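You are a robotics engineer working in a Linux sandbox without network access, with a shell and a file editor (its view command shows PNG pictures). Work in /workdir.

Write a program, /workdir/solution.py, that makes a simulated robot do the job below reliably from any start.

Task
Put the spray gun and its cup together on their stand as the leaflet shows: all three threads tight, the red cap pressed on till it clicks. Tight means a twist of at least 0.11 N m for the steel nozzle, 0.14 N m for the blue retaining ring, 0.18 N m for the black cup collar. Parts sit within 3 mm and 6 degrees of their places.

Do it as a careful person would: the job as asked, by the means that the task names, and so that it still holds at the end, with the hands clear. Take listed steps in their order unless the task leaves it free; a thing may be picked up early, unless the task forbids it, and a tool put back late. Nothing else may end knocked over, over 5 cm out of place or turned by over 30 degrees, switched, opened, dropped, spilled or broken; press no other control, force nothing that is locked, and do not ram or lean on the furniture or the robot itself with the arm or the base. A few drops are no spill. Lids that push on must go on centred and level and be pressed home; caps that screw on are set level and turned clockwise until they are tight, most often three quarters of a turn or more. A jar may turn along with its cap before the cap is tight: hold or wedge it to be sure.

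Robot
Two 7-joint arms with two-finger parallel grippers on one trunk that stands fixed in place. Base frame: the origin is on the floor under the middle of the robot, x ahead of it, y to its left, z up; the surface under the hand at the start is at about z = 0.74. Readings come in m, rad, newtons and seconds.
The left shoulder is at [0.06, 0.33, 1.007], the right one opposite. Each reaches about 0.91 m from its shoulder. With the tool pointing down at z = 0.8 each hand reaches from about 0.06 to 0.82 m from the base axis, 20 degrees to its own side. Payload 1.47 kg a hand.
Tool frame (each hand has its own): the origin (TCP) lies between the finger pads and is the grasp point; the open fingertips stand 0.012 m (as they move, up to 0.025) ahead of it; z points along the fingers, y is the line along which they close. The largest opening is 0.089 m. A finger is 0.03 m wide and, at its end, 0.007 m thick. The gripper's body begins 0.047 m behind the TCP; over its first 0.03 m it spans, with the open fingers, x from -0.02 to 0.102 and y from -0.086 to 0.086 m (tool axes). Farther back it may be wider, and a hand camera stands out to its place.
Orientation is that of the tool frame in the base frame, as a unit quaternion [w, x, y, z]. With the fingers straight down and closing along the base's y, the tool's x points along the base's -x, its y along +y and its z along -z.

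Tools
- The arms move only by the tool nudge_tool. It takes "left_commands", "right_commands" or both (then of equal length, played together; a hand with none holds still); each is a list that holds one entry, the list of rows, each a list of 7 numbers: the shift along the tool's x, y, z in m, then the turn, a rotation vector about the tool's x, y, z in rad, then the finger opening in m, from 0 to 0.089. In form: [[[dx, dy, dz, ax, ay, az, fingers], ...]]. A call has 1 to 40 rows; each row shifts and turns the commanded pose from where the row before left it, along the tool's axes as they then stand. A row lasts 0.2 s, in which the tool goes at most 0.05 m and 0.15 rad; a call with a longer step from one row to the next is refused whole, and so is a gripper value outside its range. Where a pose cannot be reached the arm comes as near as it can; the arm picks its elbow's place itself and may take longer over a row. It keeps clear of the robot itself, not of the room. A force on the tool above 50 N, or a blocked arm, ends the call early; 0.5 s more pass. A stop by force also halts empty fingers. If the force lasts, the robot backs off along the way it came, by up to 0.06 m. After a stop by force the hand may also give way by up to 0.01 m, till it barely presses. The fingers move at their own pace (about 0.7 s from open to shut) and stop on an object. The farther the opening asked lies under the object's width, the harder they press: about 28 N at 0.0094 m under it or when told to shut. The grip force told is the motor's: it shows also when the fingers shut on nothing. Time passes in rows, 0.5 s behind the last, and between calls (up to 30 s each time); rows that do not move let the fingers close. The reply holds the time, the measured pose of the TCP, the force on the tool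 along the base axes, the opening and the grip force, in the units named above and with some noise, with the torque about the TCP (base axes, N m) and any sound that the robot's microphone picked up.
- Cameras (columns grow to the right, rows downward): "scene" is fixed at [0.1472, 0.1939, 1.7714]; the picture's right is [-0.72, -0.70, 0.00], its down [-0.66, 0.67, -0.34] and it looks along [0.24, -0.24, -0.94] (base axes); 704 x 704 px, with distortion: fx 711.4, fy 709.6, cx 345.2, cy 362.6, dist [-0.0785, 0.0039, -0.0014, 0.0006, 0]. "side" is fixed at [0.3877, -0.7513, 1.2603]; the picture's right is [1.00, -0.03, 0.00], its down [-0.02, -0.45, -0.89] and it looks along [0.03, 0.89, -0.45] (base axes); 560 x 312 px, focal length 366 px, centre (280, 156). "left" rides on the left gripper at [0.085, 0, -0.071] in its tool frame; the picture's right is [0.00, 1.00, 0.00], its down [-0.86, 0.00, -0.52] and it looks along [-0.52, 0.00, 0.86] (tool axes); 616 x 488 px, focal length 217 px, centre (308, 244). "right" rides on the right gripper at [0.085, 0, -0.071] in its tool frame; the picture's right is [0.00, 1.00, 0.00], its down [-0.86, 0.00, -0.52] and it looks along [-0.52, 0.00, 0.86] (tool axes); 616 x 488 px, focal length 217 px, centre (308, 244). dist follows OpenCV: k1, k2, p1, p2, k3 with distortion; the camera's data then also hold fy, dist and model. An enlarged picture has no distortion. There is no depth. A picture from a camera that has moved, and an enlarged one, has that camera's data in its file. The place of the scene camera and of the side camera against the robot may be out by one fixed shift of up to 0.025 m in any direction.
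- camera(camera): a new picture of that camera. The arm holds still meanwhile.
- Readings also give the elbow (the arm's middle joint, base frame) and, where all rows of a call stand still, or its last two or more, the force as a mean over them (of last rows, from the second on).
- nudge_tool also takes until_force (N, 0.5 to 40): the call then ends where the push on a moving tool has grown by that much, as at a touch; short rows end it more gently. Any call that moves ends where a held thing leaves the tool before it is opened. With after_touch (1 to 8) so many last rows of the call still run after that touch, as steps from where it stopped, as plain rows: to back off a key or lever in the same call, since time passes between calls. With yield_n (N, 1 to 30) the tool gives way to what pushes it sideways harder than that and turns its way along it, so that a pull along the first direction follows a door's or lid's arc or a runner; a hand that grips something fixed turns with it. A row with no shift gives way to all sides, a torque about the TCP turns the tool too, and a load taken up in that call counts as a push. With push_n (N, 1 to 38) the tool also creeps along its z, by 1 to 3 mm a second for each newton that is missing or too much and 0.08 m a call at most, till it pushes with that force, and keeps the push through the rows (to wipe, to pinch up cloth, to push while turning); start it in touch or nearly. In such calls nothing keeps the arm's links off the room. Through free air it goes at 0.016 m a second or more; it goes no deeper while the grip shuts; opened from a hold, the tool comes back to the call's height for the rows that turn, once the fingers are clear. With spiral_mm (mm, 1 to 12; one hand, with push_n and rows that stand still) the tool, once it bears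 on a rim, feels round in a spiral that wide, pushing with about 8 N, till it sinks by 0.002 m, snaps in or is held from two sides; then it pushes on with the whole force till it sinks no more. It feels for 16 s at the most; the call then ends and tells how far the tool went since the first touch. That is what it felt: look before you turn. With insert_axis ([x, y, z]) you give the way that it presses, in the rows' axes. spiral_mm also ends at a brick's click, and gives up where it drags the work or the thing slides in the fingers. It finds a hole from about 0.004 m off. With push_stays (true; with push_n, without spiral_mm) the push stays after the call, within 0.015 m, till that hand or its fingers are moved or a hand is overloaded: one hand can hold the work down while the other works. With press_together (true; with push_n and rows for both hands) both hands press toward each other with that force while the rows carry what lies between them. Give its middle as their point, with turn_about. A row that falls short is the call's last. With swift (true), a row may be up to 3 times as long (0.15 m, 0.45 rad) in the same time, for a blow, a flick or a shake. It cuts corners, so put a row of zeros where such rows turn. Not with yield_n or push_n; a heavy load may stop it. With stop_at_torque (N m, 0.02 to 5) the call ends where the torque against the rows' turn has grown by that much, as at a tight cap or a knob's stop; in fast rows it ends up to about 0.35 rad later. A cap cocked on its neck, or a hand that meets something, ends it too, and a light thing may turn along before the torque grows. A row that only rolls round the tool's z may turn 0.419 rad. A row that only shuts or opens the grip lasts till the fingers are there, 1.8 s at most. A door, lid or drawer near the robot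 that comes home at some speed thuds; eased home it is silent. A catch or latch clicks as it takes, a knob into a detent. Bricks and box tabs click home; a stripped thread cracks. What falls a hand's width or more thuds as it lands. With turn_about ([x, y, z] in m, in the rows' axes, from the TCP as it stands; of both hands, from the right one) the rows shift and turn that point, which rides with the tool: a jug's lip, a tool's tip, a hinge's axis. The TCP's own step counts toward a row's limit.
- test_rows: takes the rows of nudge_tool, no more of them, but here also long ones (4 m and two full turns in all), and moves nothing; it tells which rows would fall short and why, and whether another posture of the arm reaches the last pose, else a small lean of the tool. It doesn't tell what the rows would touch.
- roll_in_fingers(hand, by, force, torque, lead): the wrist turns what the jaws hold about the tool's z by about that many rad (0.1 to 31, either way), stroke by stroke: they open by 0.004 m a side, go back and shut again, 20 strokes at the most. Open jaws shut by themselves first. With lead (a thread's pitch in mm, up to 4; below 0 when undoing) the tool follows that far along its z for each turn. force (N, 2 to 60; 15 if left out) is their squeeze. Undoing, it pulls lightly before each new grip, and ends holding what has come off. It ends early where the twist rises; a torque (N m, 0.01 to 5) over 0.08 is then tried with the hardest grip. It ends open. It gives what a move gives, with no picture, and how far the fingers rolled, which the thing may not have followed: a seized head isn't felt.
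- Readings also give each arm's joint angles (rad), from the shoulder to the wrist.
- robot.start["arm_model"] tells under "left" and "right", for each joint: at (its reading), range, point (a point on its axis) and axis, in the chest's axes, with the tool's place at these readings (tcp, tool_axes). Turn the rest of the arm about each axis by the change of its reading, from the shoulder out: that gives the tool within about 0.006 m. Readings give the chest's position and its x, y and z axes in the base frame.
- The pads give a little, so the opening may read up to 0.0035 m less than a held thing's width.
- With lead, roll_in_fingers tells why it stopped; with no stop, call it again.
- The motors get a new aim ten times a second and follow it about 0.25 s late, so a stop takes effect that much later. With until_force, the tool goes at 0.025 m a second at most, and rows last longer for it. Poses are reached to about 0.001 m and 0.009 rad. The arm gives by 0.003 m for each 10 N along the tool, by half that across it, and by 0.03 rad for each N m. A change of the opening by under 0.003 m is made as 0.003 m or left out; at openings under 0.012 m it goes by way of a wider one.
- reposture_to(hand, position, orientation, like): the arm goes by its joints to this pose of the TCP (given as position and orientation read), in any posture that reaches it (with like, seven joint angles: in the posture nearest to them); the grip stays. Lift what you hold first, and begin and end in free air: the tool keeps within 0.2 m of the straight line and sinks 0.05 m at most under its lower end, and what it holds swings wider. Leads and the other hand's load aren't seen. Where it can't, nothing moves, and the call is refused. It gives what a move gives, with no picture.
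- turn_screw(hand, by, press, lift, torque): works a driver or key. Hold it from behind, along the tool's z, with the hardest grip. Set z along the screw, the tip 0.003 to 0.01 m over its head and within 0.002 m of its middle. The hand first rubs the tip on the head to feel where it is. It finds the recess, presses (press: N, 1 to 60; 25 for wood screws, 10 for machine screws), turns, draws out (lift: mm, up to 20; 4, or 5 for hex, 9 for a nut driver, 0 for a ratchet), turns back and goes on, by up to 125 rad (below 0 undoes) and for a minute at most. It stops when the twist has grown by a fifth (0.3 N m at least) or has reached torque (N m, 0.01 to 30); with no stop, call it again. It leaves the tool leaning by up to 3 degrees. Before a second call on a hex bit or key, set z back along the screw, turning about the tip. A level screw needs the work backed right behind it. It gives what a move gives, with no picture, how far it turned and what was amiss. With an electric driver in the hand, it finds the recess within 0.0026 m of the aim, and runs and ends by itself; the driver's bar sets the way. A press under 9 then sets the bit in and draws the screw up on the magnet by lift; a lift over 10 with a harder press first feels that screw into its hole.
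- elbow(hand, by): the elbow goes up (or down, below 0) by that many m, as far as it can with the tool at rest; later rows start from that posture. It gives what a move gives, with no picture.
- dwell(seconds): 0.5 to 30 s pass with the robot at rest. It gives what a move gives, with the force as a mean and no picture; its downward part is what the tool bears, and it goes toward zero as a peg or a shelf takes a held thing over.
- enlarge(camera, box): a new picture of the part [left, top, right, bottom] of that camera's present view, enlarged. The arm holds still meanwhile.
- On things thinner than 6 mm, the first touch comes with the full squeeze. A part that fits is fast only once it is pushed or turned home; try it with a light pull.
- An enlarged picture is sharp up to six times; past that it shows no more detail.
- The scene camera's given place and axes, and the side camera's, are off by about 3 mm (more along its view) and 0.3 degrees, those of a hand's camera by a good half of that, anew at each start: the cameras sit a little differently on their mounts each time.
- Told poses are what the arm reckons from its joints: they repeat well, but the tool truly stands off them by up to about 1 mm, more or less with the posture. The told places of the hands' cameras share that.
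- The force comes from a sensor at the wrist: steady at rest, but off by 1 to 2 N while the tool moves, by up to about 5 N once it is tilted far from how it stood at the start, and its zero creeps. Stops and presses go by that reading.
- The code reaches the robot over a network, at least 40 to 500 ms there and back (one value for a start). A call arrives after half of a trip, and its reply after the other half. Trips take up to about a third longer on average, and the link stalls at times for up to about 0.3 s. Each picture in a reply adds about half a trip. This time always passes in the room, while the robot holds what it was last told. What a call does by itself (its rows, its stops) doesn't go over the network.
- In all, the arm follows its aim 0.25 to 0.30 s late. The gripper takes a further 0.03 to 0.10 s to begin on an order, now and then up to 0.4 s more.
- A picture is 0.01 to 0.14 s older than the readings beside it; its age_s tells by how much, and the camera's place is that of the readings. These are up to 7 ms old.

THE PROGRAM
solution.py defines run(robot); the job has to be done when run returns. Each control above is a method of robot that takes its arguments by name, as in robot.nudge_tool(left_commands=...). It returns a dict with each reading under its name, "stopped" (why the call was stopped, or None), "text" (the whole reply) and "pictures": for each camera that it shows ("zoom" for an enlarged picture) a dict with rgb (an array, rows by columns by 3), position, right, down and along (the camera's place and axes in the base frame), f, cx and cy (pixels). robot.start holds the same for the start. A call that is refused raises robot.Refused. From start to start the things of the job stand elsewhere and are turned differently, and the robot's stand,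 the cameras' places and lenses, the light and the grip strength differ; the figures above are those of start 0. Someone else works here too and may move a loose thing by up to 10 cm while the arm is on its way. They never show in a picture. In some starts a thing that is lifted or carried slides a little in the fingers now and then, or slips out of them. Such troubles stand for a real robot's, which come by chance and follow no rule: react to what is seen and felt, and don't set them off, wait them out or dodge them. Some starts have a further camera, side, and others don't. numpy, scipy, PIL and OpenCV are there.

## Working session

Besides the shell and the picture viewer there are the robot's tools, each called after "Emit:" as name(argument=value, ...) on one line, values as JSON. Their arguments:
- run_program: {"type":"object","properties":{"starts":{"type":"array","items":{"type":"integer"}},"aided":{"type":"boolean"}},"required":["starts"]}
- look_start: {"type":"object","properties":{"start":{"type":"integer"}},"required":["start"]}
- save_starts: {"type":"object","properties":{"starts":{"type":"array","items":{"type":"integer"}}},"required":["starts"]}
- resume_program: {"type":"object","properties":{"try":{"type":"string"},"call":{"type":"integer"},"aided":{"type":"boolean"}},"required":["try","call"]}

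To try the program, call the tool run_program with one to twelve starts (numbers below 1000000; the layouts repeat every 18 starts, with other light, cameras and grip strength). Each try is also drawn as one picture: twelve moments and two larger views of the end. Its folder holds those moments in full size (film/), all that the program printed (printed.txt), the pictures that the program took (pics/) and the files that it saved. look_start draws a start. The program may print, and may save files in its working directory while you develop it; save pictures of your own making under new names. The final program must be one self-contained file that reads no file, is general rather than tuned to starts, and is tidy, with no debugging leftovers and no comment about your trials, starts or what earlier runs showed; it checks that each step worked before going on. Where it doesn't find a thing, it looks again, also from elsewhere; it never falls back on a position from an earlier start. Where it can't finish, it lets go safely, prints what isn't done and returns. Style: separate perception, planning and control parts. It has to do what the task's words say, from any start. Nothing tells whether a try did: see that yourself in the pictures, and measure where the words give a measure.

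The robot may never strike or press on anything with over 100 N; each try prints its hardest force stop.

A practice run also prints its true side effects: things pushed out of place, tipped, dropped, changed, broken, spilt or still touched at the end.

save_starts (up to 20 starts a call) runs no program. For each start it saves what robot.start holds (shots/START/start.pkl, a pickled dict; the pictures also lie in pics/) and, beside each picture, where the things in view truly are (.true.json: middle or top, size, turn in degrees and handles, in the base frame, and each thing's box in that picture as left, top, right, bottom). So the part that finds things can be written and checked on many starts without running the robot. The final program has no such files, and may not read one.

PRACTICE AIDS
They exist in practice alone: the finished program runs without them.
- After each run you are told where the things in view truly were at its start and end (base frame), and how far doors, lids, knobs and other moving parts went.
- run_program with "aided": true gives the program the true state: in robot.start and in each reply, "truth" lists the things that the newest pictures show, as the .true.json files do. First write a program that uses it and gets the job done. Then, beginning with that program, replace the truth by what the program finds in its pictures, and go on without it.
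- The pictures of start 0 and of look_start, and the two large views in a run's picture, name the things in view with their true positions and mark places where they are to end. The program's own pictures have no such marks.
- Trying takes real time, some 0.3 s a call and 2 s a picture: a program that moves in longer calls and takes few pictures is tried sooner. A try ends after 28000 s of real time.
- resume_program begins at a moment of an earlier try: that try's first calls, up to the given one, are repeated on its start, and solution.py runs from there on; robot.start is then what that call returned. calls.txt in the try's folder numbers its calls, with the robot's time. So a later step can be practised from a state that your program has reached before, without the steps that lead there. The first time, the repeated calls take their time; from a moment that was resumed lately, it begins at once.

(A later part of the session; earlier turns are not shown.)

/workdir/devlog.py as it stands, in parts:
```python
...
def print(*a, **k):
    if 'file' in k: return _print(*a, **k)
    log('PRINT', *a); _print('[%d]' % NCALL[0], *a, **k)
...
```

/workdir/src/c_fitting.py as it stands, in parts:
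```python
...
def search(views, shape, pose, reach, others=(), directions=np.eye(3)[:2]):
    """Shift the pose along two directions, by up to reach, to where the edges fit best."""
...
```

Emit:
run_program(starts=[101,102,103,104,105,106,107,108], aided=true)

```text
start 101: the program ran to its end; ended at 460 s after 322 calls; force stops 0; side effects: sg stopper is still touched; picture: runs/026_start101/film.png
truly, at the start (base frame, m): needle spring middle [0.556, 0.106, 0.76], turned 121.0 degrees; paint needle middle [0.472, -0.029, 0.775], turned -85.0 degrees; white gasket middle [0.477, -0.084, 0.757], turned -85.0 degrees; black baffle ring middle [0.558, -0.16, 0.744], turned -136.0 degrees; brass air cap middle [0.492, -0.229, 0.758], turned -14.0 degrees; grey outer cup middle [0.661, 0.365, 0.772], turned 173.0 degrees; white cup liner middle [0.621, 0.251, 0.769], turned 76.0 degrees; green strainer middle [0.379, -0.06, 0.751], turned 32.0 degrees; yellow cup lid middle [0.397, 0.168, 0.758], turned -155.0 degrees; steel nozzle middle [0.658, -0.078, 0.752], turned 80.0 degrees; blue retaining ring middle [0.486, -0.163, 0.753], turned 58.0 degrees; black cup collar middle [0.674, 0.082, 0.748], turned 142.0 degrees; red spout cap middle [0.47, 0.117, 0.748], turned 96.0 degrees; parts block middle [0.472, -0.034, 0.748], turned -85.0 degrees
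truly, at the end (base frame, m): needle spring middle [0.587, 0.161, 0.753], turned 2.0 degrees; paint needle middle [0.485, -0.02, 0.784], turned -118.0 degrees; white gasket middle [0.488, -0.063, 0.753], turned -88.0 degrees; black baffle ring middle [0.523, -0.157, 0.744], turned -88.0 degrees; brass air cap middle [0.523, -0.116, 0.758], turned -13.0 degrees; grey outer cup middle [0.661, 0.363, 0.772], turned 177.0 degrees; white cup liner middle [0.621, 0.25, 0.769], turned 66.0 degrees; green strainer middle [0.482, 0.075, 0.751], turned 37.0 degrees; yellow cup lid middle [0.396, 0.167, 0.758], turned -158.0 degrees; steel nozzle middle [0.664, -0.053, 0.749], turned -68.0 degrees; blue retaining ring middle [0.522, -0.052, 0.759], turned 44.0 degrees; black cup collar middle [0.674, 0.082, 0.748], turned 142.0 degrees; red spout cap middle [0.094, 0.022, 0.148], turned 103.0 degrees; white mailer right front ear middle [0.408, 0.583, 0.741], turned to -0.0 degrees (shut 90.0, open 0.0); white mailer right inner wall middle [0.487, 0.519, 0.741], turned to 0.0 degrees (shut 90.0, open 0.0); white mailer right wall top middle [0.487, 0.548, 0.741], turned to 0.0 degrees (shut 90.0, open 0.0)
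truly, parts that move: white mailer right front ear turns from 90 (shut) to 0 (open) degrees: -0 at the start, -0 to -0 on the way, -0 at the end; white mailer right inner wall turns from 90 (shut) to 0 (open) degrees: 0 at the start, 0 to 0 on the way, 0 at the end; white mailer right wall top turns from 90 (shut) to 0 (open) degrees: 0 at the start, 0 to 0 on the way, 0 at the end; white mailer right lid wing turns from 90 (shut) to 0 (open) degrees: 0 at the start, 0 to 0 on the way, 0 at the end
[276] NATURAL black cup collar the black cup collar is not where it was

start 102: the program ran to its end; ended at 487 s after 327 calls; force stops 0; side effects: none; picture: runs/026_start102/film.png
truly, at the start (base frame, m): needle spring middle [0.418, -0.141, 0.752], turned -2.0 degrees; paint needle middle [0.403, 0.001, 0.775], turned -82.0 degrees; white gasket middle [0.411, -0.053, 0.757], turned -82.0 degrees; black baffle ring middle [0.608, -0.267, 0.744], turned 139.0 degrees; brass air cap middle [0.313, -0.123, 0.758], turned 90.0 degrees; grey outer cup middle [0.538, 0.292, 0.772], turned -105.0 degrees; white cup liner middle [0.38, 0.155, 0.769], turned 134.0 degrees; green strainer middle [0.439, 0.313, 0.751], turned 126.0 degrees; yellow cup lid middle [0.573, 0.177, 0.758], turned -158.0 degrees; steel nozzle middle [0.615, -0.09, 0.752], turned -5.0 degrees; blue retaining ring middle [0.39, -0.274, 0.753], turned 43.0 degrees; black cup collar middle [0.604, 0.038, 0.748], turned -5.0 degrees; red spout cap middle [0.374, -0.186, 0.748], turned -65.0 degrees; parts block middle [0.404, -0.004, 0.748], turned -82.0 degrees
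truly, at the end (base frame, m): needle spring middle [0.348, -0.336, 0.745], turned 89.0 degrees; paint needle middle [0.466, 0.003, 0.748], turned -80.0 degrees; white gasket middle [0.342, -0.052, 0.741], turned -76.0 degrees; black baffle ring middle [0.608, -0.266, 0.744], turned 143.0 degrees; brass air cap middle [0.444, -0.034, 0.754], turned 96.0 degrees; grey outer cup middle [0.535, 0.258, 0.772], turned -108.0 degrees; white cup liner middle [0.432, 0.119, 0.769], turned 139.0 degrees; green strainer middle [0.439, 0.313, 0.751], turned 126.0 degrees; yellow cup lid middle [0.573, 0.177, 0.758], turned -154.0 degrees; steel nozzle middle [0.635, -0.1, 0.751], turned -116.0 degrees; blue retaining ring middle [0.407, -0.243, 0.753], turned 32.0 degrees; black cup collar middle [0.606, 0.038, 0.748], turned 8.0 degrees; red spout cap middle [0.377, -0.177, 0.748], turned -66.0 degrees; white mailer right front ear middle [0.358, 0.483, 0.741], turned to -0.0 degrees (shut 90.0, open 0.0); white mailer right inner wall middle [0.437, 0.419, 0.741], turned to 0.0 degrees (shut 90.0, open 0.0); white mailer right wall top middle [0.437, 0.448, 0.741], turned to 0.0 degrees (shut 90.0, open 0.0)
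truly, parts that move: white mailer right front ear turns from 90 (shut) to 0 (open) degrees: -0 at the start, -0 to -0 on the way, -0 at the end; white mailer right inner wall turns from 90 (shut) to 0 (open) degrees: 0 at the start, 0 to 0 on the way, 0 at the end; white mailer right wall top turns from 90 (shut) to 0 (open) degrees: 0 at the start, 0 to 0 on the way, 0 at the end

start 103: the program ran to its end; ended at 452 s after 301 calls; force stops 0; side effects: none; picture: runs/026_start103/film.png
truly, at the start (base frame, m): needle spring middle [0.397, -0.212, 0.752], turned -121.0 degrees; paint needle middle [0.485, 0.004, 0.775], turned -92.0 degrees; white gasket middle [0.483, -0.051, 0.757], turned -92.0 degrees; black baffle ring middle [0.701, -0.193, 0.744], turned 62.0 degrees; brass air cap middle [0.568, -0.163, 0.758], turned 18.0 degrees; grey outer cup middle [0.669, 0.078, 0.772], turned 55.0 degrees; white cup liner middle [0.68, -0.01, 0.769], turned -56.0 degrees; green strainer middle [0.684, 0.243, 0.751], turned 108.0 degrees; yellow cup lid middle [0.397, 0.151, 0.758], turned -50.0 degrees; steel nozzle middle [0.494, 0.154, 0.752], turned -83.0 degrees; blue retaining ring middle [0.45, -0.135, 0.753], turned -152.0 degrees; black cup collar middle [0.601, 0.318, 0.748], turned -169.0 degrees; red spout cap middle [0.463, -0.277, 0.748], turned 115.0 degrees; parts block middle [0.485, -0.001, 0.748], turned -92.0 degrees
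truly, at the end (base frame, m): needle spring middle [0.416, -0.141, 0.745], turned 165.0 degrees; paint needle middle [0.484, 0.004, 0.775], turned -102.0 degrees; white gasket middle [0.46, -0.043, 0.751], turned -93.0 degrees; black baffle ring middle [0.705, -0.225, 0.744], turned -60.0 degrees; brass air cap middle [0.567, -0.164, 0.758], turned 29.0 degrees; grey outer cup middle [0.669, 0.078, 0.772], turned 55.0 degrees; white cup liner middle [0.68, -0.01, 0.769], turned -56.0 degrees; green strainer middle [0.683, 0.243, 0.751], turned 111.0 degrees; yellow cup lid middle [0.454, 0.136, 0.758], turned -50.0 degrees; steel nozzle middle [0.487, 0.154, 0.752], turned -68.0 degrees; blue retaining ring middle [0.428, -0.038, 0.762], turned -94.0 degrees; black cup collar middle [0.601, 0.319, 0.748], turned -172.0 degrees; red spout cap middle [0.464, -0.273, 0.748], turned 116.0 degrees; white mailer right front ear middle [0.408, 0.533, 0.741], turned to -0.0 degrees (shut 90.0, open 0.0); white mailer right inner wall middle [0.487, 0.469, 0.741], turned to 0.0 degrees (shut 90.0, open 0.0); white mailer right wall top middle [0.487, 0.498, 0.741], turned to 0.0 degrees (shut 90.0, open 0.0)
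truly, parts that move: white mailer right front ear turns from 90 (shut) to 0 (open) degrees: -0 at the start, -0 to -0 on the way, -0 at the end; white mailer right inner wall turns from 90 (shut) to 0 (open) degrees: 0 at the start, 0 to 0 on the way, 0 at the end; white mailer right wall top turns from 90 (shut) to 0 (open) degrees: 0 at the start, 0 to 0 on the way, 0 at the end
[91] NATURAL white gasket there is no room for the fingers at the white gasket
[192] NATURAL grey outer cup Part(name='grey outer cup', shape=<<run_path>.Shape object at 0x7fe158f72250>, colour=(-0.42, -0.12, -0.17), clarity=0.75, width=0.051, tips=0.04, home='seat', rest=0.0, entry=0.014, perch=0.0, twist=0.0, room=-1.0, ledge=0.0)
[204] NATURAL white cup liner Part(name='white cup liner', shape=<<run_path>.Shape object at 0x7fe158f918b0>, colour=(0.03, -0.09, -0.14), clarity=0.82, width=0.049, tips=0.044, home='seat', rest=0.008, entry=0.064, perch=0.0, twist=0.0, room=0.066, ledge=0.0)

start 104: the program ran to its end; ended at 459 s after 308 calls; force stops 0; side effects: sg ring on the floor; picture: runs/026_start104/film.png
truly, at the start (base frame, m): needle spring middle [0.642, 0.08, 0.752], turned -120.0 degrees; paint needle middle [0.378, 0.199, 0.775], turned -69.0 degrees; white gasket middle [0.397, 0.148, 0.757], turned -69.0 degrees; black baffle ring middle [0.398, -0.152, 0.744], turned 128.0 degrees; brass air cap middle [0.524, -0.15, 0.758], turned -99.0 degrees; grey outer cup middle [0.487, 0.309, 0.772], turned -79.0 degrees; white cup liner middle [0.613, 0.208, 0.769], turned 119.0 degrees; green strainer middle [0.423, 0.403, 0.751], turned 104.0 degrees; yellow cup lid middle [0.544, 0.441, 0.758], turned 164.0 degrees; steel nozzle middle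 [0.573, -0.171, 0.752], turned 112.0 degrees; blue retaining ring middle [0.498, -0.084, 0.753], turned -179.0 degrees; black cup collar middle [0.61, 0.314, 0.748], turned 4.0 degrees; red spout cap middle [0.353, -0.094, 0.748], turned -130.0 degrees; parts block middle [0.379, 0.195, 0.748], turned -69.0 degrees
truly, at the end (base frame, m): needle spring middle [0.645, 0.087, 0.745], turned 156.0 degrees; paint needle middle [0.394, 0.188, 0.784], turned -110.0 degrees; white gasket middle [0.397, 0.148, 0.757], turned -69.0 degrees; black baffle ring middle [0.448, -0.049, 0.744], turned 134.0 degrees; brass air cap middle [0.624, -0.118, 0.754], turned -104.0 degrees; grey outer cup middle [0.488, 0.31, 0.772], turned -83.0 degrees; white cup liner middle [0.613, 0.206, 0.769], turned 116.0 degrees; green strainer middle [0.437, 0.378, 0.751], turned 98.0 degrees; yellow cup lid middle [0.544, 0.439, 0.758], turned 159.0 degrees; steel nozzle middle [0.537, -0.052, 0.752], turned 143.0 degrees; blue retaining ring middle [-1.926, -1.77, 0.021], turned -173.0 degrees; black cup collar middle [0.609, 0.312, 0.748], turned 3.0 degrees; red spout cap middle [0.346, -0.089, 0.748], turned -136.0 degrees; green thumb nut middle [0.523, -0.424, 0.748], turned 90.0 degrees; white mailer right inner wall middle [0.437, 0.569, 0.741], turned to 0.0 degrees (shut 90.0, open 0.0); white mailer right wall top middle [0.437, 0.598, 0.741], turned to 0.0 degrees (shut 90.0, open 0.0)
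truly, parts that move: white mailer right inner wall turns from 90 (shut) to 0 (open) degrees: 0 at the start, 0 to 0 on the way, 0 at the end; white mailer right wall top turns from 90 (shut) to 0 (open) degrees: 0 at the start, 0 to 0 on the way, 0 at the end
[88] NATURAL white gasket there is no room for the fingers at the white gasket

start 105: the program ran to its end; ended at 448 s after 323 calls; force stops 0; side effects: none; picture: runs/026_start105/film.png
truly, at the start (base frame, m): needle spring middle [0.494, 0.365, 0.752], turned 79.0 degrees; paint needle middle [0.461, 0.128, 0.775], turned -87.0 degrees; white gasket middle [0.464, 0.073, 0.757], turned -87.0 degrees; black baffle ring middle [0.432, 0.394, 0.744], turned -7.0 degrees; brass air cap middle [0.458, -0.032, 0.758], turned -68.0 degrees; grey outer cup middle [0.45, 0.28, 0.772], turned 23.0 degrees; white cup liner middle [0.615, 0.349, 0.769], turned -21.0 degrees; green strainer middle [0.374, 0.033, 0.751], turned -115.0 degrees; yellow cup lid middle [0.612, -0.086, 0.758], turned 6.0 degrees; steel nozzle middle [0.656, 0.005, 0.752], turned -91.0 degrees; blue retaining ring middle [0.443, -0.17, 0.753], turned 78.0 degrees; black cup collar middle [0.706, 0.355, 0.748], turned 94.0 degrees; red spout cap middle [0.531, -0.134, 0.748], turned -75.0 degrees; parts block middle [0.461, 0.123, 0.748], turned -87.0 degrees; white mailer right inner wall middle [0.487, 0.569, 0.741], turned to 0.0 degrees (shut 90.0, open 0.0); white mailer right wall top middle [0.487, 0.598, 0.741], turned to 0.0 degrees (shut 90.0, open 0.0)
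truly, at the end (base frame, m): needle spring middle [0.51, 0.373, 0.745], turned 116.0 degrees; paint needle middle [0.461, 0.144, 0.76], turned 2.0 degrees; white gasket middle [0.464, 0.073, 0.757], turned -87.0 degrees; black baffle ring middle [0.45, 0.364, 0.744], turned -2.0 degrees; brass air cap middle [0.459, -0.031, 0.758], turned -58.0 degrees; grey outer cup middle [0.449, 0.28, 0.772], turned 20.0 degrees; white cup liner middle [0.609, 0.35, 0.769], turned -13.0 degrees; green strainer middle [0.358, 0.008, 0.751], turned -109.0 degrees; yellow cup lid middle [0.829, -0.175, 0.757], turned 138.0 degrees; steel nozzle middle [0.641, 0.017, 0.752], turned -59.0 degrees; blue retaining ring middle [0.501, -0.044, 0.753], turned 90.0 degrees; black cup collar middle [0.665, 0.319, 0.748], turned 89.0 degrees; red spout cap middle [0.602, -0.092, 0.748], turned -81.0 degrees; white mailer right inner wall middle [0.487, 0.569, 0.741], turned to 0.0 degrees (shut 90.0, open 0.0); white mailer right front ear middle [0.408, 0.633, 0.741], turned to -0.0 degrees (shut 90.0, open 0.0); green thumb nut middle [0.573, -0.424, 0.748], turned 90.0 degrees
truly, parts that move: white mailer right inner wall turns from 90 (shut) to 0 (open) degrees: 0 at the start, 0 to 0 on the way, 0 at the end; white mailer right wall top turns from 90 (shut) to 0 (open) degrees: 0 at the start, 0 to 0 on the way, 0 at the end; white mailer right front ear turns from 90 (shut) to 0 (open) degrees: -0 at the start, -0 to -0 on the way, -0 at the end; white mailer right outer wall turns from 90 (shut) to 0 (open) degrees: -0 at the start, -0 to -0 on the way, -0 at the end; white mailer right lid wing turns from 90 (shut) to 0 (open) degrees: 0 at the start, 0 to 0 on the way, 0 at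 the end

start 106: the program ran to its end; ended at 497 s after 317 calls; force stops 0; side effects: none; picture: runs/026_start106/film.png
truly, at the start (base frame, m): needle spring middle [0.412, 0.008, 0.752], turned 60.0 degrees; paint needle middle [0.47, 0.077, 0.775], turned -102.0 degrees; white gasket middle [0.459, 0.023, 0.757], turned -102.0 degrees; black baffle ring middle [0.492, -0.17, 0.744], turned 16.0 degrees; brass air cap middle [0.502, -0.254, 0.758], turned 163.0 degrees; grey outer cup middle [0.638, 0.208, 0.772], turned 17.0 degrees; white cup liner middle [0.601, 0.35, 0.769], turned 169.0 degrees; green strainer middle [0.388, 0.272, 0.751], turned 81.0 degrees; yellow cup lid middle [0.379, 0.116, 0.758], turned 36.0 degrees; steel nozzle middle [0.651, -0.191, 0.752], turned 130.0 degrees; blue retaining ring middle [0.694, -0.084, 0.753], turned -30.0 degrees; black cup collar middle [0.715, 0.033, 0.748], turned -7.0 degrees; red spout cap middle [0.653, -0.023, 0.748], turned 46.0 degrees; parts block middle [0.469, 0.072, 0.748], turned -102.0 degrees
truly, at the end (base frame, m): needle spring middle [0.502, -0.01, 0.745], turned -6.0 degrees; paint needle middle [0.503, 0.098, 0.745], turned 168.0 degrees; white gasket middle [0.482, 0.026, 0.751], turned -97.0 degrees; black baffle ring middle [0.493, -0.172, 0.744], turned 25.0 degrees; brass air cap middle [0.504, -0.253, 0.758], turned 158.0 degrees; grey outer cup middle [0.639, 0.207, 0.772], turned 19.0 degrees; white cup liner middle [0.591, 0.282, 0.769], turned 177.0 degrees; green strainer middle [0.474, 0.192, 0.751], turned 75.0 degrees; yellow cup lid middle [0.48, 0.113, 0.773], turned 34.0 degrees; steel nozzle middle [0.649, -0.193, 0.752], turned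 142.0 degrees; blue retaining ring middle [0.669, -0.149, 0.753], turned -32.0 degrees; black cup collar middle [0.688, 0.021, 0.748], turned -19.0 degrees; red spout cap middle [0.625, 0.03, 0.748], turned 6.0 degrees; white mailer right front ear middle [0.408, 0.533, 0.741], turned to -0.0 degrees (shut 90.0, open 0.0); white mailer right inner wall middle [0.487, 0.469, 0.741], turned to 0.0 degrees (shut 90.0, open 0.0); white mailer right wall top middle [0.487, 0.498, 0.741], turned to 0.0 degrees (shut 90.0, open 0.0)
truly, parts that move: white mailer right front ear turns from 90 (shut) to 0 (open) degrees: -0 at the start, -0 to -0 on the way, -0 at the end; white mailer right inner wall turns from 90 (shut) to 0 (open) degrees: 0 at the start, 0 to 0 on the way, 0 at the end; white mailer right wall top turns from 90 (shut) to 0 (open) degrees: 0 at the start, 0 to 0 on the way, 0 at the end; white mailer right back ear turns from 90 (shut) to 0 (open) degrees: 0 at the start, 0 to 0 on the way, 0 at the end
[171] NATURAL blue retaining ring the blue retaining ring is not where it was

start 107: the program ran to its end; ended at 520 s after 310 calls; force stops 0; side effects: none; picture: runs/026_start107/film.png
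truly, at the start (base frame, m): needle spring middle [0.438, -0.071, 0.752], turned 154.0 degrees; paint needle middle [0.367, 0.024, 0.775], turned -90.0 degrees; white gasket middle [0.367, -0.031, 0.757], turned -90.0 degrees; black baffle ring middle [0.452, 0.204, 0.744], turned -89.0 degrees; brass air cap middle [0.446, -0.159, 0.758], turned -156.0 degrees; grey outer cup middle [0.634, -0.046, 0.772], turned 24.0 degrees; white cup liner middle [0.507, 0.27, 0.769], turned -72.0 degrees; green strainer middle [0.401, 0.302, 0.751], turned -158.0 degrees; yellow cup lid middle [0.61, 0.246, 0.758], turned -118.0 degrees; steel nozzle middle [0.617, -0.19, 0.752], turned 82.0 degrees; blue retaining ring middle [0.545, -0.184, 0.753], turned -71.0 degrees; black cup collar middle [0.606, 0.156, 0.748], turned 112.0 degrees; red spout cap middle [0.368, -0.243, 0.748], turned 29.0 degrees; parts block middle [0.367, 0.019, 0.748], turned -90.0 degrees; orange brush box middle [0.585, 0.425, 0.748], turned -6.0 degrees; white mailer right inner wall middle [0.437, 0.469, 0.741], turned to 0.0 degrees (shut 90.0, open 0.0)
truly, at the end (base frame, m): needle spring middle [0.429, -0.021, 0.745], turned 83.0 degrees; paint needle middle [0.367, 0.023, 0.775], turned -101.0 degrees; white gasket middle [0.367, -0.031, 0.757], turned -90.0 degrees; black baffle ring middle [0.455, 0.202, 0.744], turned -86.0 degrees; brass air cap middle [0.447, -0.159, 0.758], turned -156.0 degrees; grey outer cup middle [0.64, -0.472, 0.766], turned 107.0 degrees; white cup liner middle [0.509, 0.27, 0.769], turned -70.0 degrees; green strainer middle [0.417, 0.241, 0.751], turned -162.0 degrees; yellow cup lid middle [0.588, 0.212, 0.758], turned -121.0 degrees; steel nozzle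 middle [0.725, -0.196, 0.752], turned -35.0 degrees; blue retaining ring middle [0.68, -0.061, 0.761], turned -37.0 degrees; black cup collar middle [0.607, 0.158, 0.748], turned 111.0 degrees; red spout cap middle [0.362, -0.23, 0.748], turned 12.0 degrees; white mailer right inner wall middle [0.437, 0.469, 0.741], turned to 0.0 degrees (shut 90.0, open 0.0); white mailer right front ear middle [0.358, 0.533, 0.741], turned to -0.0 degrees (shut 90.0, open 0.0); white mailer right wall top middle [0.437, 0.498, 0.741], turned to 0.0 degrees (shut 90.0, open 0.0)
truly, parts that move: white mailer right inner wall turns from 90 (shut) to 0 (open) degrees: 0 at the start, 0 to 0 on the way, 0 at the end; white mailer right front ear turns from 90 (shut) to 0 (open) degrees: -0 at the start, -0 to -0 on the way, -0 at the end; white mailer right wall top turns from 90 (shut) to 0 (open) degrees: 0 at the start, 0 to 0 on the way, 0 at the end; white mailer right lid wing turns from 90 (shut) to 0 (open) degrees: 0 at the start, 0 to 0 on the way, 0 at the end
[81] NATURAL white gasket there is no room for the fingers at the white gasket
[215] NATURAL green strainer the green strainer is not where it was

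start 108: the program ran to its end; ended at 495 s after 321 calls; force stops 0; side effects: none; picture: runs/026_start108/film.png
truly, at the start (base frame, m): needle spring middle [0.427, 0.088, 0.752], turned -104.0 degrees; paint needle middle [0.393, -0.004, 0.775], turned -119.0 degrees; white gasket middle [0.367, -0.052, 0.757], turned -119.0 degrees; black baffle ring middle [0.401, -0.244, 0.744], turned 102.0 degrees; brass air cap middle [0.448, -0.179, 0.758], turned 33.0 degrees; grey outer cup middle [0.344, 0.193, 0.772], turned 19.0 degrees; white cup liner middle [0.519, 0.297, 0.769], turned 87.0 degrees; green strainer middle [0.431, 0.207, 0.751], turned -112.0 degrees; yellow cup lid middle [0.377, 0.347, 0.758], turned -87.0 degrees; steel nozzle middle [0.305, 0.014, 0.752], turned 163.0 degrees; blue retaining ring middle [0.649, -0.053, 0.753], turned -92.0 degrees; black cup collar middle [0.618, 0.176, 0.748], turned 78.0 degrees; red spout cap middle [0.645, -0.176, 0.748], turned -102.0 degrees; parts block middle [0.391, -0.009, 0.748], turned -119.0 degrees; white mailer right inner wall middle [0.437, 0.469, 0.741], turned to 0.0 degrees (shut 90.0, open 0.0); orange brush box middle [0.585, 0.425, 0.748], turned -6.0 degrees
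truly, at the end (base frame, m): needle spring middle [0.456, 0.042, 0.745], turned 47.0 degrees; paint needle middle [0.312, 0.03, 0.745], turned 23.0 degrees; white gasket middle [0.387, -0.04, 0.753], turned -123.0 degrees; black baffle ring middle [0.453, -0.133, 0.744], turned 97.0 degrees; brass air cap middle [0.448, -0.181, 0.758], turned 24.0 degrees; grey outer cup middle [0.334, 0.098, 0.766], turned 62.0 degrees; white cup liner middle [0.519, 0.297, 0.769], turned 80.0 degrees; green strainer middle [0.45, 0.173, 0.752], turned 88.0 degrees; yellow cup lid middle [0.374, 0.356, 0.758], turned -107.0 degrees; steel nozzle middle [0.305, 0.014, 0.752], turned 163.0 degrees; blue retaining ring middle [0.599, -0.029, 0.753], turned -90.0 degrees; black cup collar middle [0.616, 0.176, 0.748], turned 77.0 degrees; red spout cap middle [0.64, -0.176, 0.748], turned -104.0 degrees; white mailer right front ear middle [0.358, 0.533, 0.741], turned to -0.0 degrees (shut 90.0, open 0.0); white mailer right inner wall middle [0.437, 0.469, 0.741], turned to 0.0 degrees (shut 90.0, open 0.0); white mailer right wall top middle [0.437, 0.498, 0.741], turned to 0.0 degrees (shut 90.0, open 0.0)
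truly, parts that move: white mailer right inner wall turns from 90 (shut) to 0 (open) degrees: 0 at the start, 0 to 0 on the way, 0 at the end; white mailer right front ear turns from 90 (shut) to 0 (open) degrees: -0 at the start, -0 to -0 on the way, -0 at the end; white mailer right wall top turns from 90 (shut) to 0 (open) degrees: 0 at the start, 0 to 0 on the way, 0 at the end
[128] NATURAL steel nozzle there is no room for the fingers at the steel nozzle
```

```bash
cd /workdir; cat runs/026_*/log.txt | grep DROP | python3 -c "
import sys,re,collections
D=collections.defaultdict(list)
for l in sys.stdin:
    m=re.search(r'DROP (.*) from \[.*?, .*?, (.*?)\] -> (.*)',l); r=eval(m[3])
    D[m[1]].append('h%d:'%(float(m[2])-740)+('lost' if not r else 't%d,z%d,%s'%(r[2],r[4]*1000-740,r[5][5:])))
for k,v in D.items(): print(k[-12:],' | '.join(v))
"; grep -h "in hand" runs/026_*/log.txt | awk '{for(i=1;i<=NF;i++) if($i=="slide" && ($(i+1)>1.1||$(i+1)<-1.1||$(i+3)<0.4)) print FILENAME,$0}' | cut -c1-150; grep -c "in hand" runs/026_*/log.txt | tr '\n' ' '; grep -E "survey|stopped" runs/026_*/log.txt | cut -c1-200 | grep -v "missing \[\]"
```

```text
eedle spring h192:t90,z6,91 | h192:t90,z-2,63 | h128:t90,z-2,73 | h66:t90,z0,7 | h56:t90,z-1,16 | h193:t90,z-1,16 | h191:t90,z0,54 | h191:t90,z-1,21
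paint needle h192:t0,z15,2 | h192:t83,z0,41 | h57:t0,z6,1 | h191:t0,z15,1 | h137:t90,z14,17 | h191:t90,z0,39 | h63:t0,z6,1 | h117:t90,z-1,88
white gasket h192:t24,z6,1 | h64:t0,z0,0 | h145:t0,z16,0 | h191:t44,z-3,6 | h191:t21,z6,7
 baffle ring h191:t180,z0,112 | h60:t0,z0,1 | h111:t180,z0,33 | h191:t0,z0,2 | h191:t0,z0,5 | h53:t0,z0,3 | h80:t0,z0,2 | h192:t0,z0,0
steel nozzle h133:t118,z-9,27 | h191:t90,z-2,52 | h132:t0,z0,7 | h191:t0,z0,78 | h192:t0,z0,0 | h97:t0,z0,0 | h191:t0,z0,177
rass air cap h190:t0,z0,0 | h191:t95,z-6,46 | h69:t0,z0,1 | h191:t95,z-4,103 | h98:t0,z0,1 | h123:t0,z0,0 | h111:t0,z0,0 | h149:t0,z0,1
taining ring h192:t20,z-3,7 | h191:t0,z0,0 | h193:t90,z0,93 | h192:t90,z-747,1673 | h192:t0,z0,0 | h192:t90,z-4,163 | h193:t0,z0,1
ey outer cup h139:t0,z0,0 | h192:t0,z0,0 | h106:t0,z0,1 | h58:t0,z0,1 | h53:t0,z0,1 | h192:t90,z-8,483 | h125:t90,z-10,95
te cup liner h126:t0,z0,0 | h191:t0,z0,0 | h65:t0,z0,0 | h133:t0,z0,0 | h192:t0,z0,0 | h52:t0,z0,3 | h65:t0,z0,1
een strainer h191:t0,z0,14 | h121:t0,z0,0 | h115:t0,z0,0 | h192:t0,z0,3 | h114:t0,z0,28 | h193:t0,z0,8 | h191:t144,z-12,11
llow cup lid h104:t0,z0,1 | h139:t0,z0,0 | h190:t0,z0,0 | h91:t0,z0,0 | h190:t126,z-19,305 | h190:t0,z15,1 | h191:t0,z0,0 | h101:t0,z0,10
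ed spout cap h193:t180,z-600,406 | h131:t0,z0,9 | h92:t0,z0,5 | h137:t0,z0,8 | h57:t0,z0,82 | h88:t180,z0,62 | h150:t180,z0,15 | h93:t0,z0,3
k cup collar h191:t0,z0,15 | h122:t0,z0,0 | h106:t0,z0,1 | h192:t0,z0,16 | h97:t0,z0,6 | h119:t0,z0,1 | h95:t0,z0,2
- [86]   in hand paint needle v086 w 0.0092 slide 1.0 match 0.37 true ([-0.4, -0.5, 1.0], 0)
- [270]   in hand black cup collar v270 w 0.0595 slide -1.5 match 0.62 true ([2.2, -1.0, -2.1], 0)
- [272]   in hand black cup collar v272 w 0.0593 slide -1.5 match 0.63 true ([2.4, -0.2, -1.7], 0)
runs/026_start101/log.txt:24 runs/026_start102/log.txt:26 runs/026_start103/log.txt:20 runs/026_start104/log.txt:24 runs/026_start105/log.txt:26 runs/026_start106/log.txt:24 runs/026_start107/log.txt:22 runs/026_start108/log.txt:24 runs/026_start101/log.txt:[41] survey: missing ['brass air cap'] sheets 1 clutter 7631 block True
runs/026_start101/log.txt:[288] survey: missing ['white gasket', 'steel nozzle', 'blue retaining ring'] sheets 2 clutter 7679 block True
runs/026_start102/log.txt:[38] survey: missing ['black cup collar'] sheets 2 clutter 9183 block True
runs/026_start103/log.txt:[40] survey: missing ['grey outer cup', 'white cup liner'] sheets 4 clutter 7564 block True
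runs/026_start103/log.txt:[51] survey: missing ['grey outer cup', 'white cup liner'] sheets 5 clutter 8291 block True
runs/026_start103/log.txt:[102] survey: missing ['grey outer cup', 'white cup liner'] sheets 4 clutter 7819 block True
runs/026_start103/log.txt:[204] survey: missing ['blue retaining ring', 'grey outer cup', 'white cup liner'] sheets 4 clutter 5331 block True
runs/026_start103/log.txt:[215] survey: missing ['blue retaining ring', 'grey outer cup', 'white cup liner'] sheets 4 clutter 6688 block True
runs/026_start104/log.txt:[100] survey: missing ['needle spring'] sheets 3 clutter 9265 block True
runs/026_start106/log.txt:[183] survey: missing ['white gasket'] sheets 3 clutter 7237 block True
runs/026_start107/log.txt:[227] survey: missing ['steel nozzle', 'blue retaining ring', 'grey outer cup'] sheets 3 clutter 8783 block True
runs/026_start108/log.txt:[139] survey: missing ['paint needle', 'white gasket'] sheets 4 clutter 9046 block True
```

```bash
cd /workdir && wc -l src/*.py && cat build.sh && ls
```

```text
  187 src/a_geometry.py
  103 src/b_parts.py
  194 src/c_fitting.py
  229 src/d_survey.py
   74 src/e_bench.py
   71 src/g_reach.py
  135 src/h_grasp.py
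  160 src/k_arm.py
  464 src/m_job.py
 1617 total
#!/bin/bash
# build.sh [dev files...] : joins src into solution.py
cd /workdir; cat src/[a-y]_*.py "$@" > solution.py; python3 -m py_compile solution.py && wc -l solution.py
__pycache__
blob.py
build.sh
devlib.py
devlog.py
devsave.py
dv.py
ex1.py
ex10.py
ex2.py
ex3.py
ex4.py
ex5.py
ex6.py
ex7.py
ex8.py
ex9.py
lg.sh
mkresume.py
mont.py
pics
rect.py
runs
shapes0.py
shapes1.py
shapes2.py
shots
solution.py
src
start0
t1.py
t10.py
t11.py
t12.py
t13.py
t14.py
t15.py
t16.py
t2.py
t3.py
t4.py
t5.py
t6.py
t7.py
t8.py
t9.py
truth.py
```

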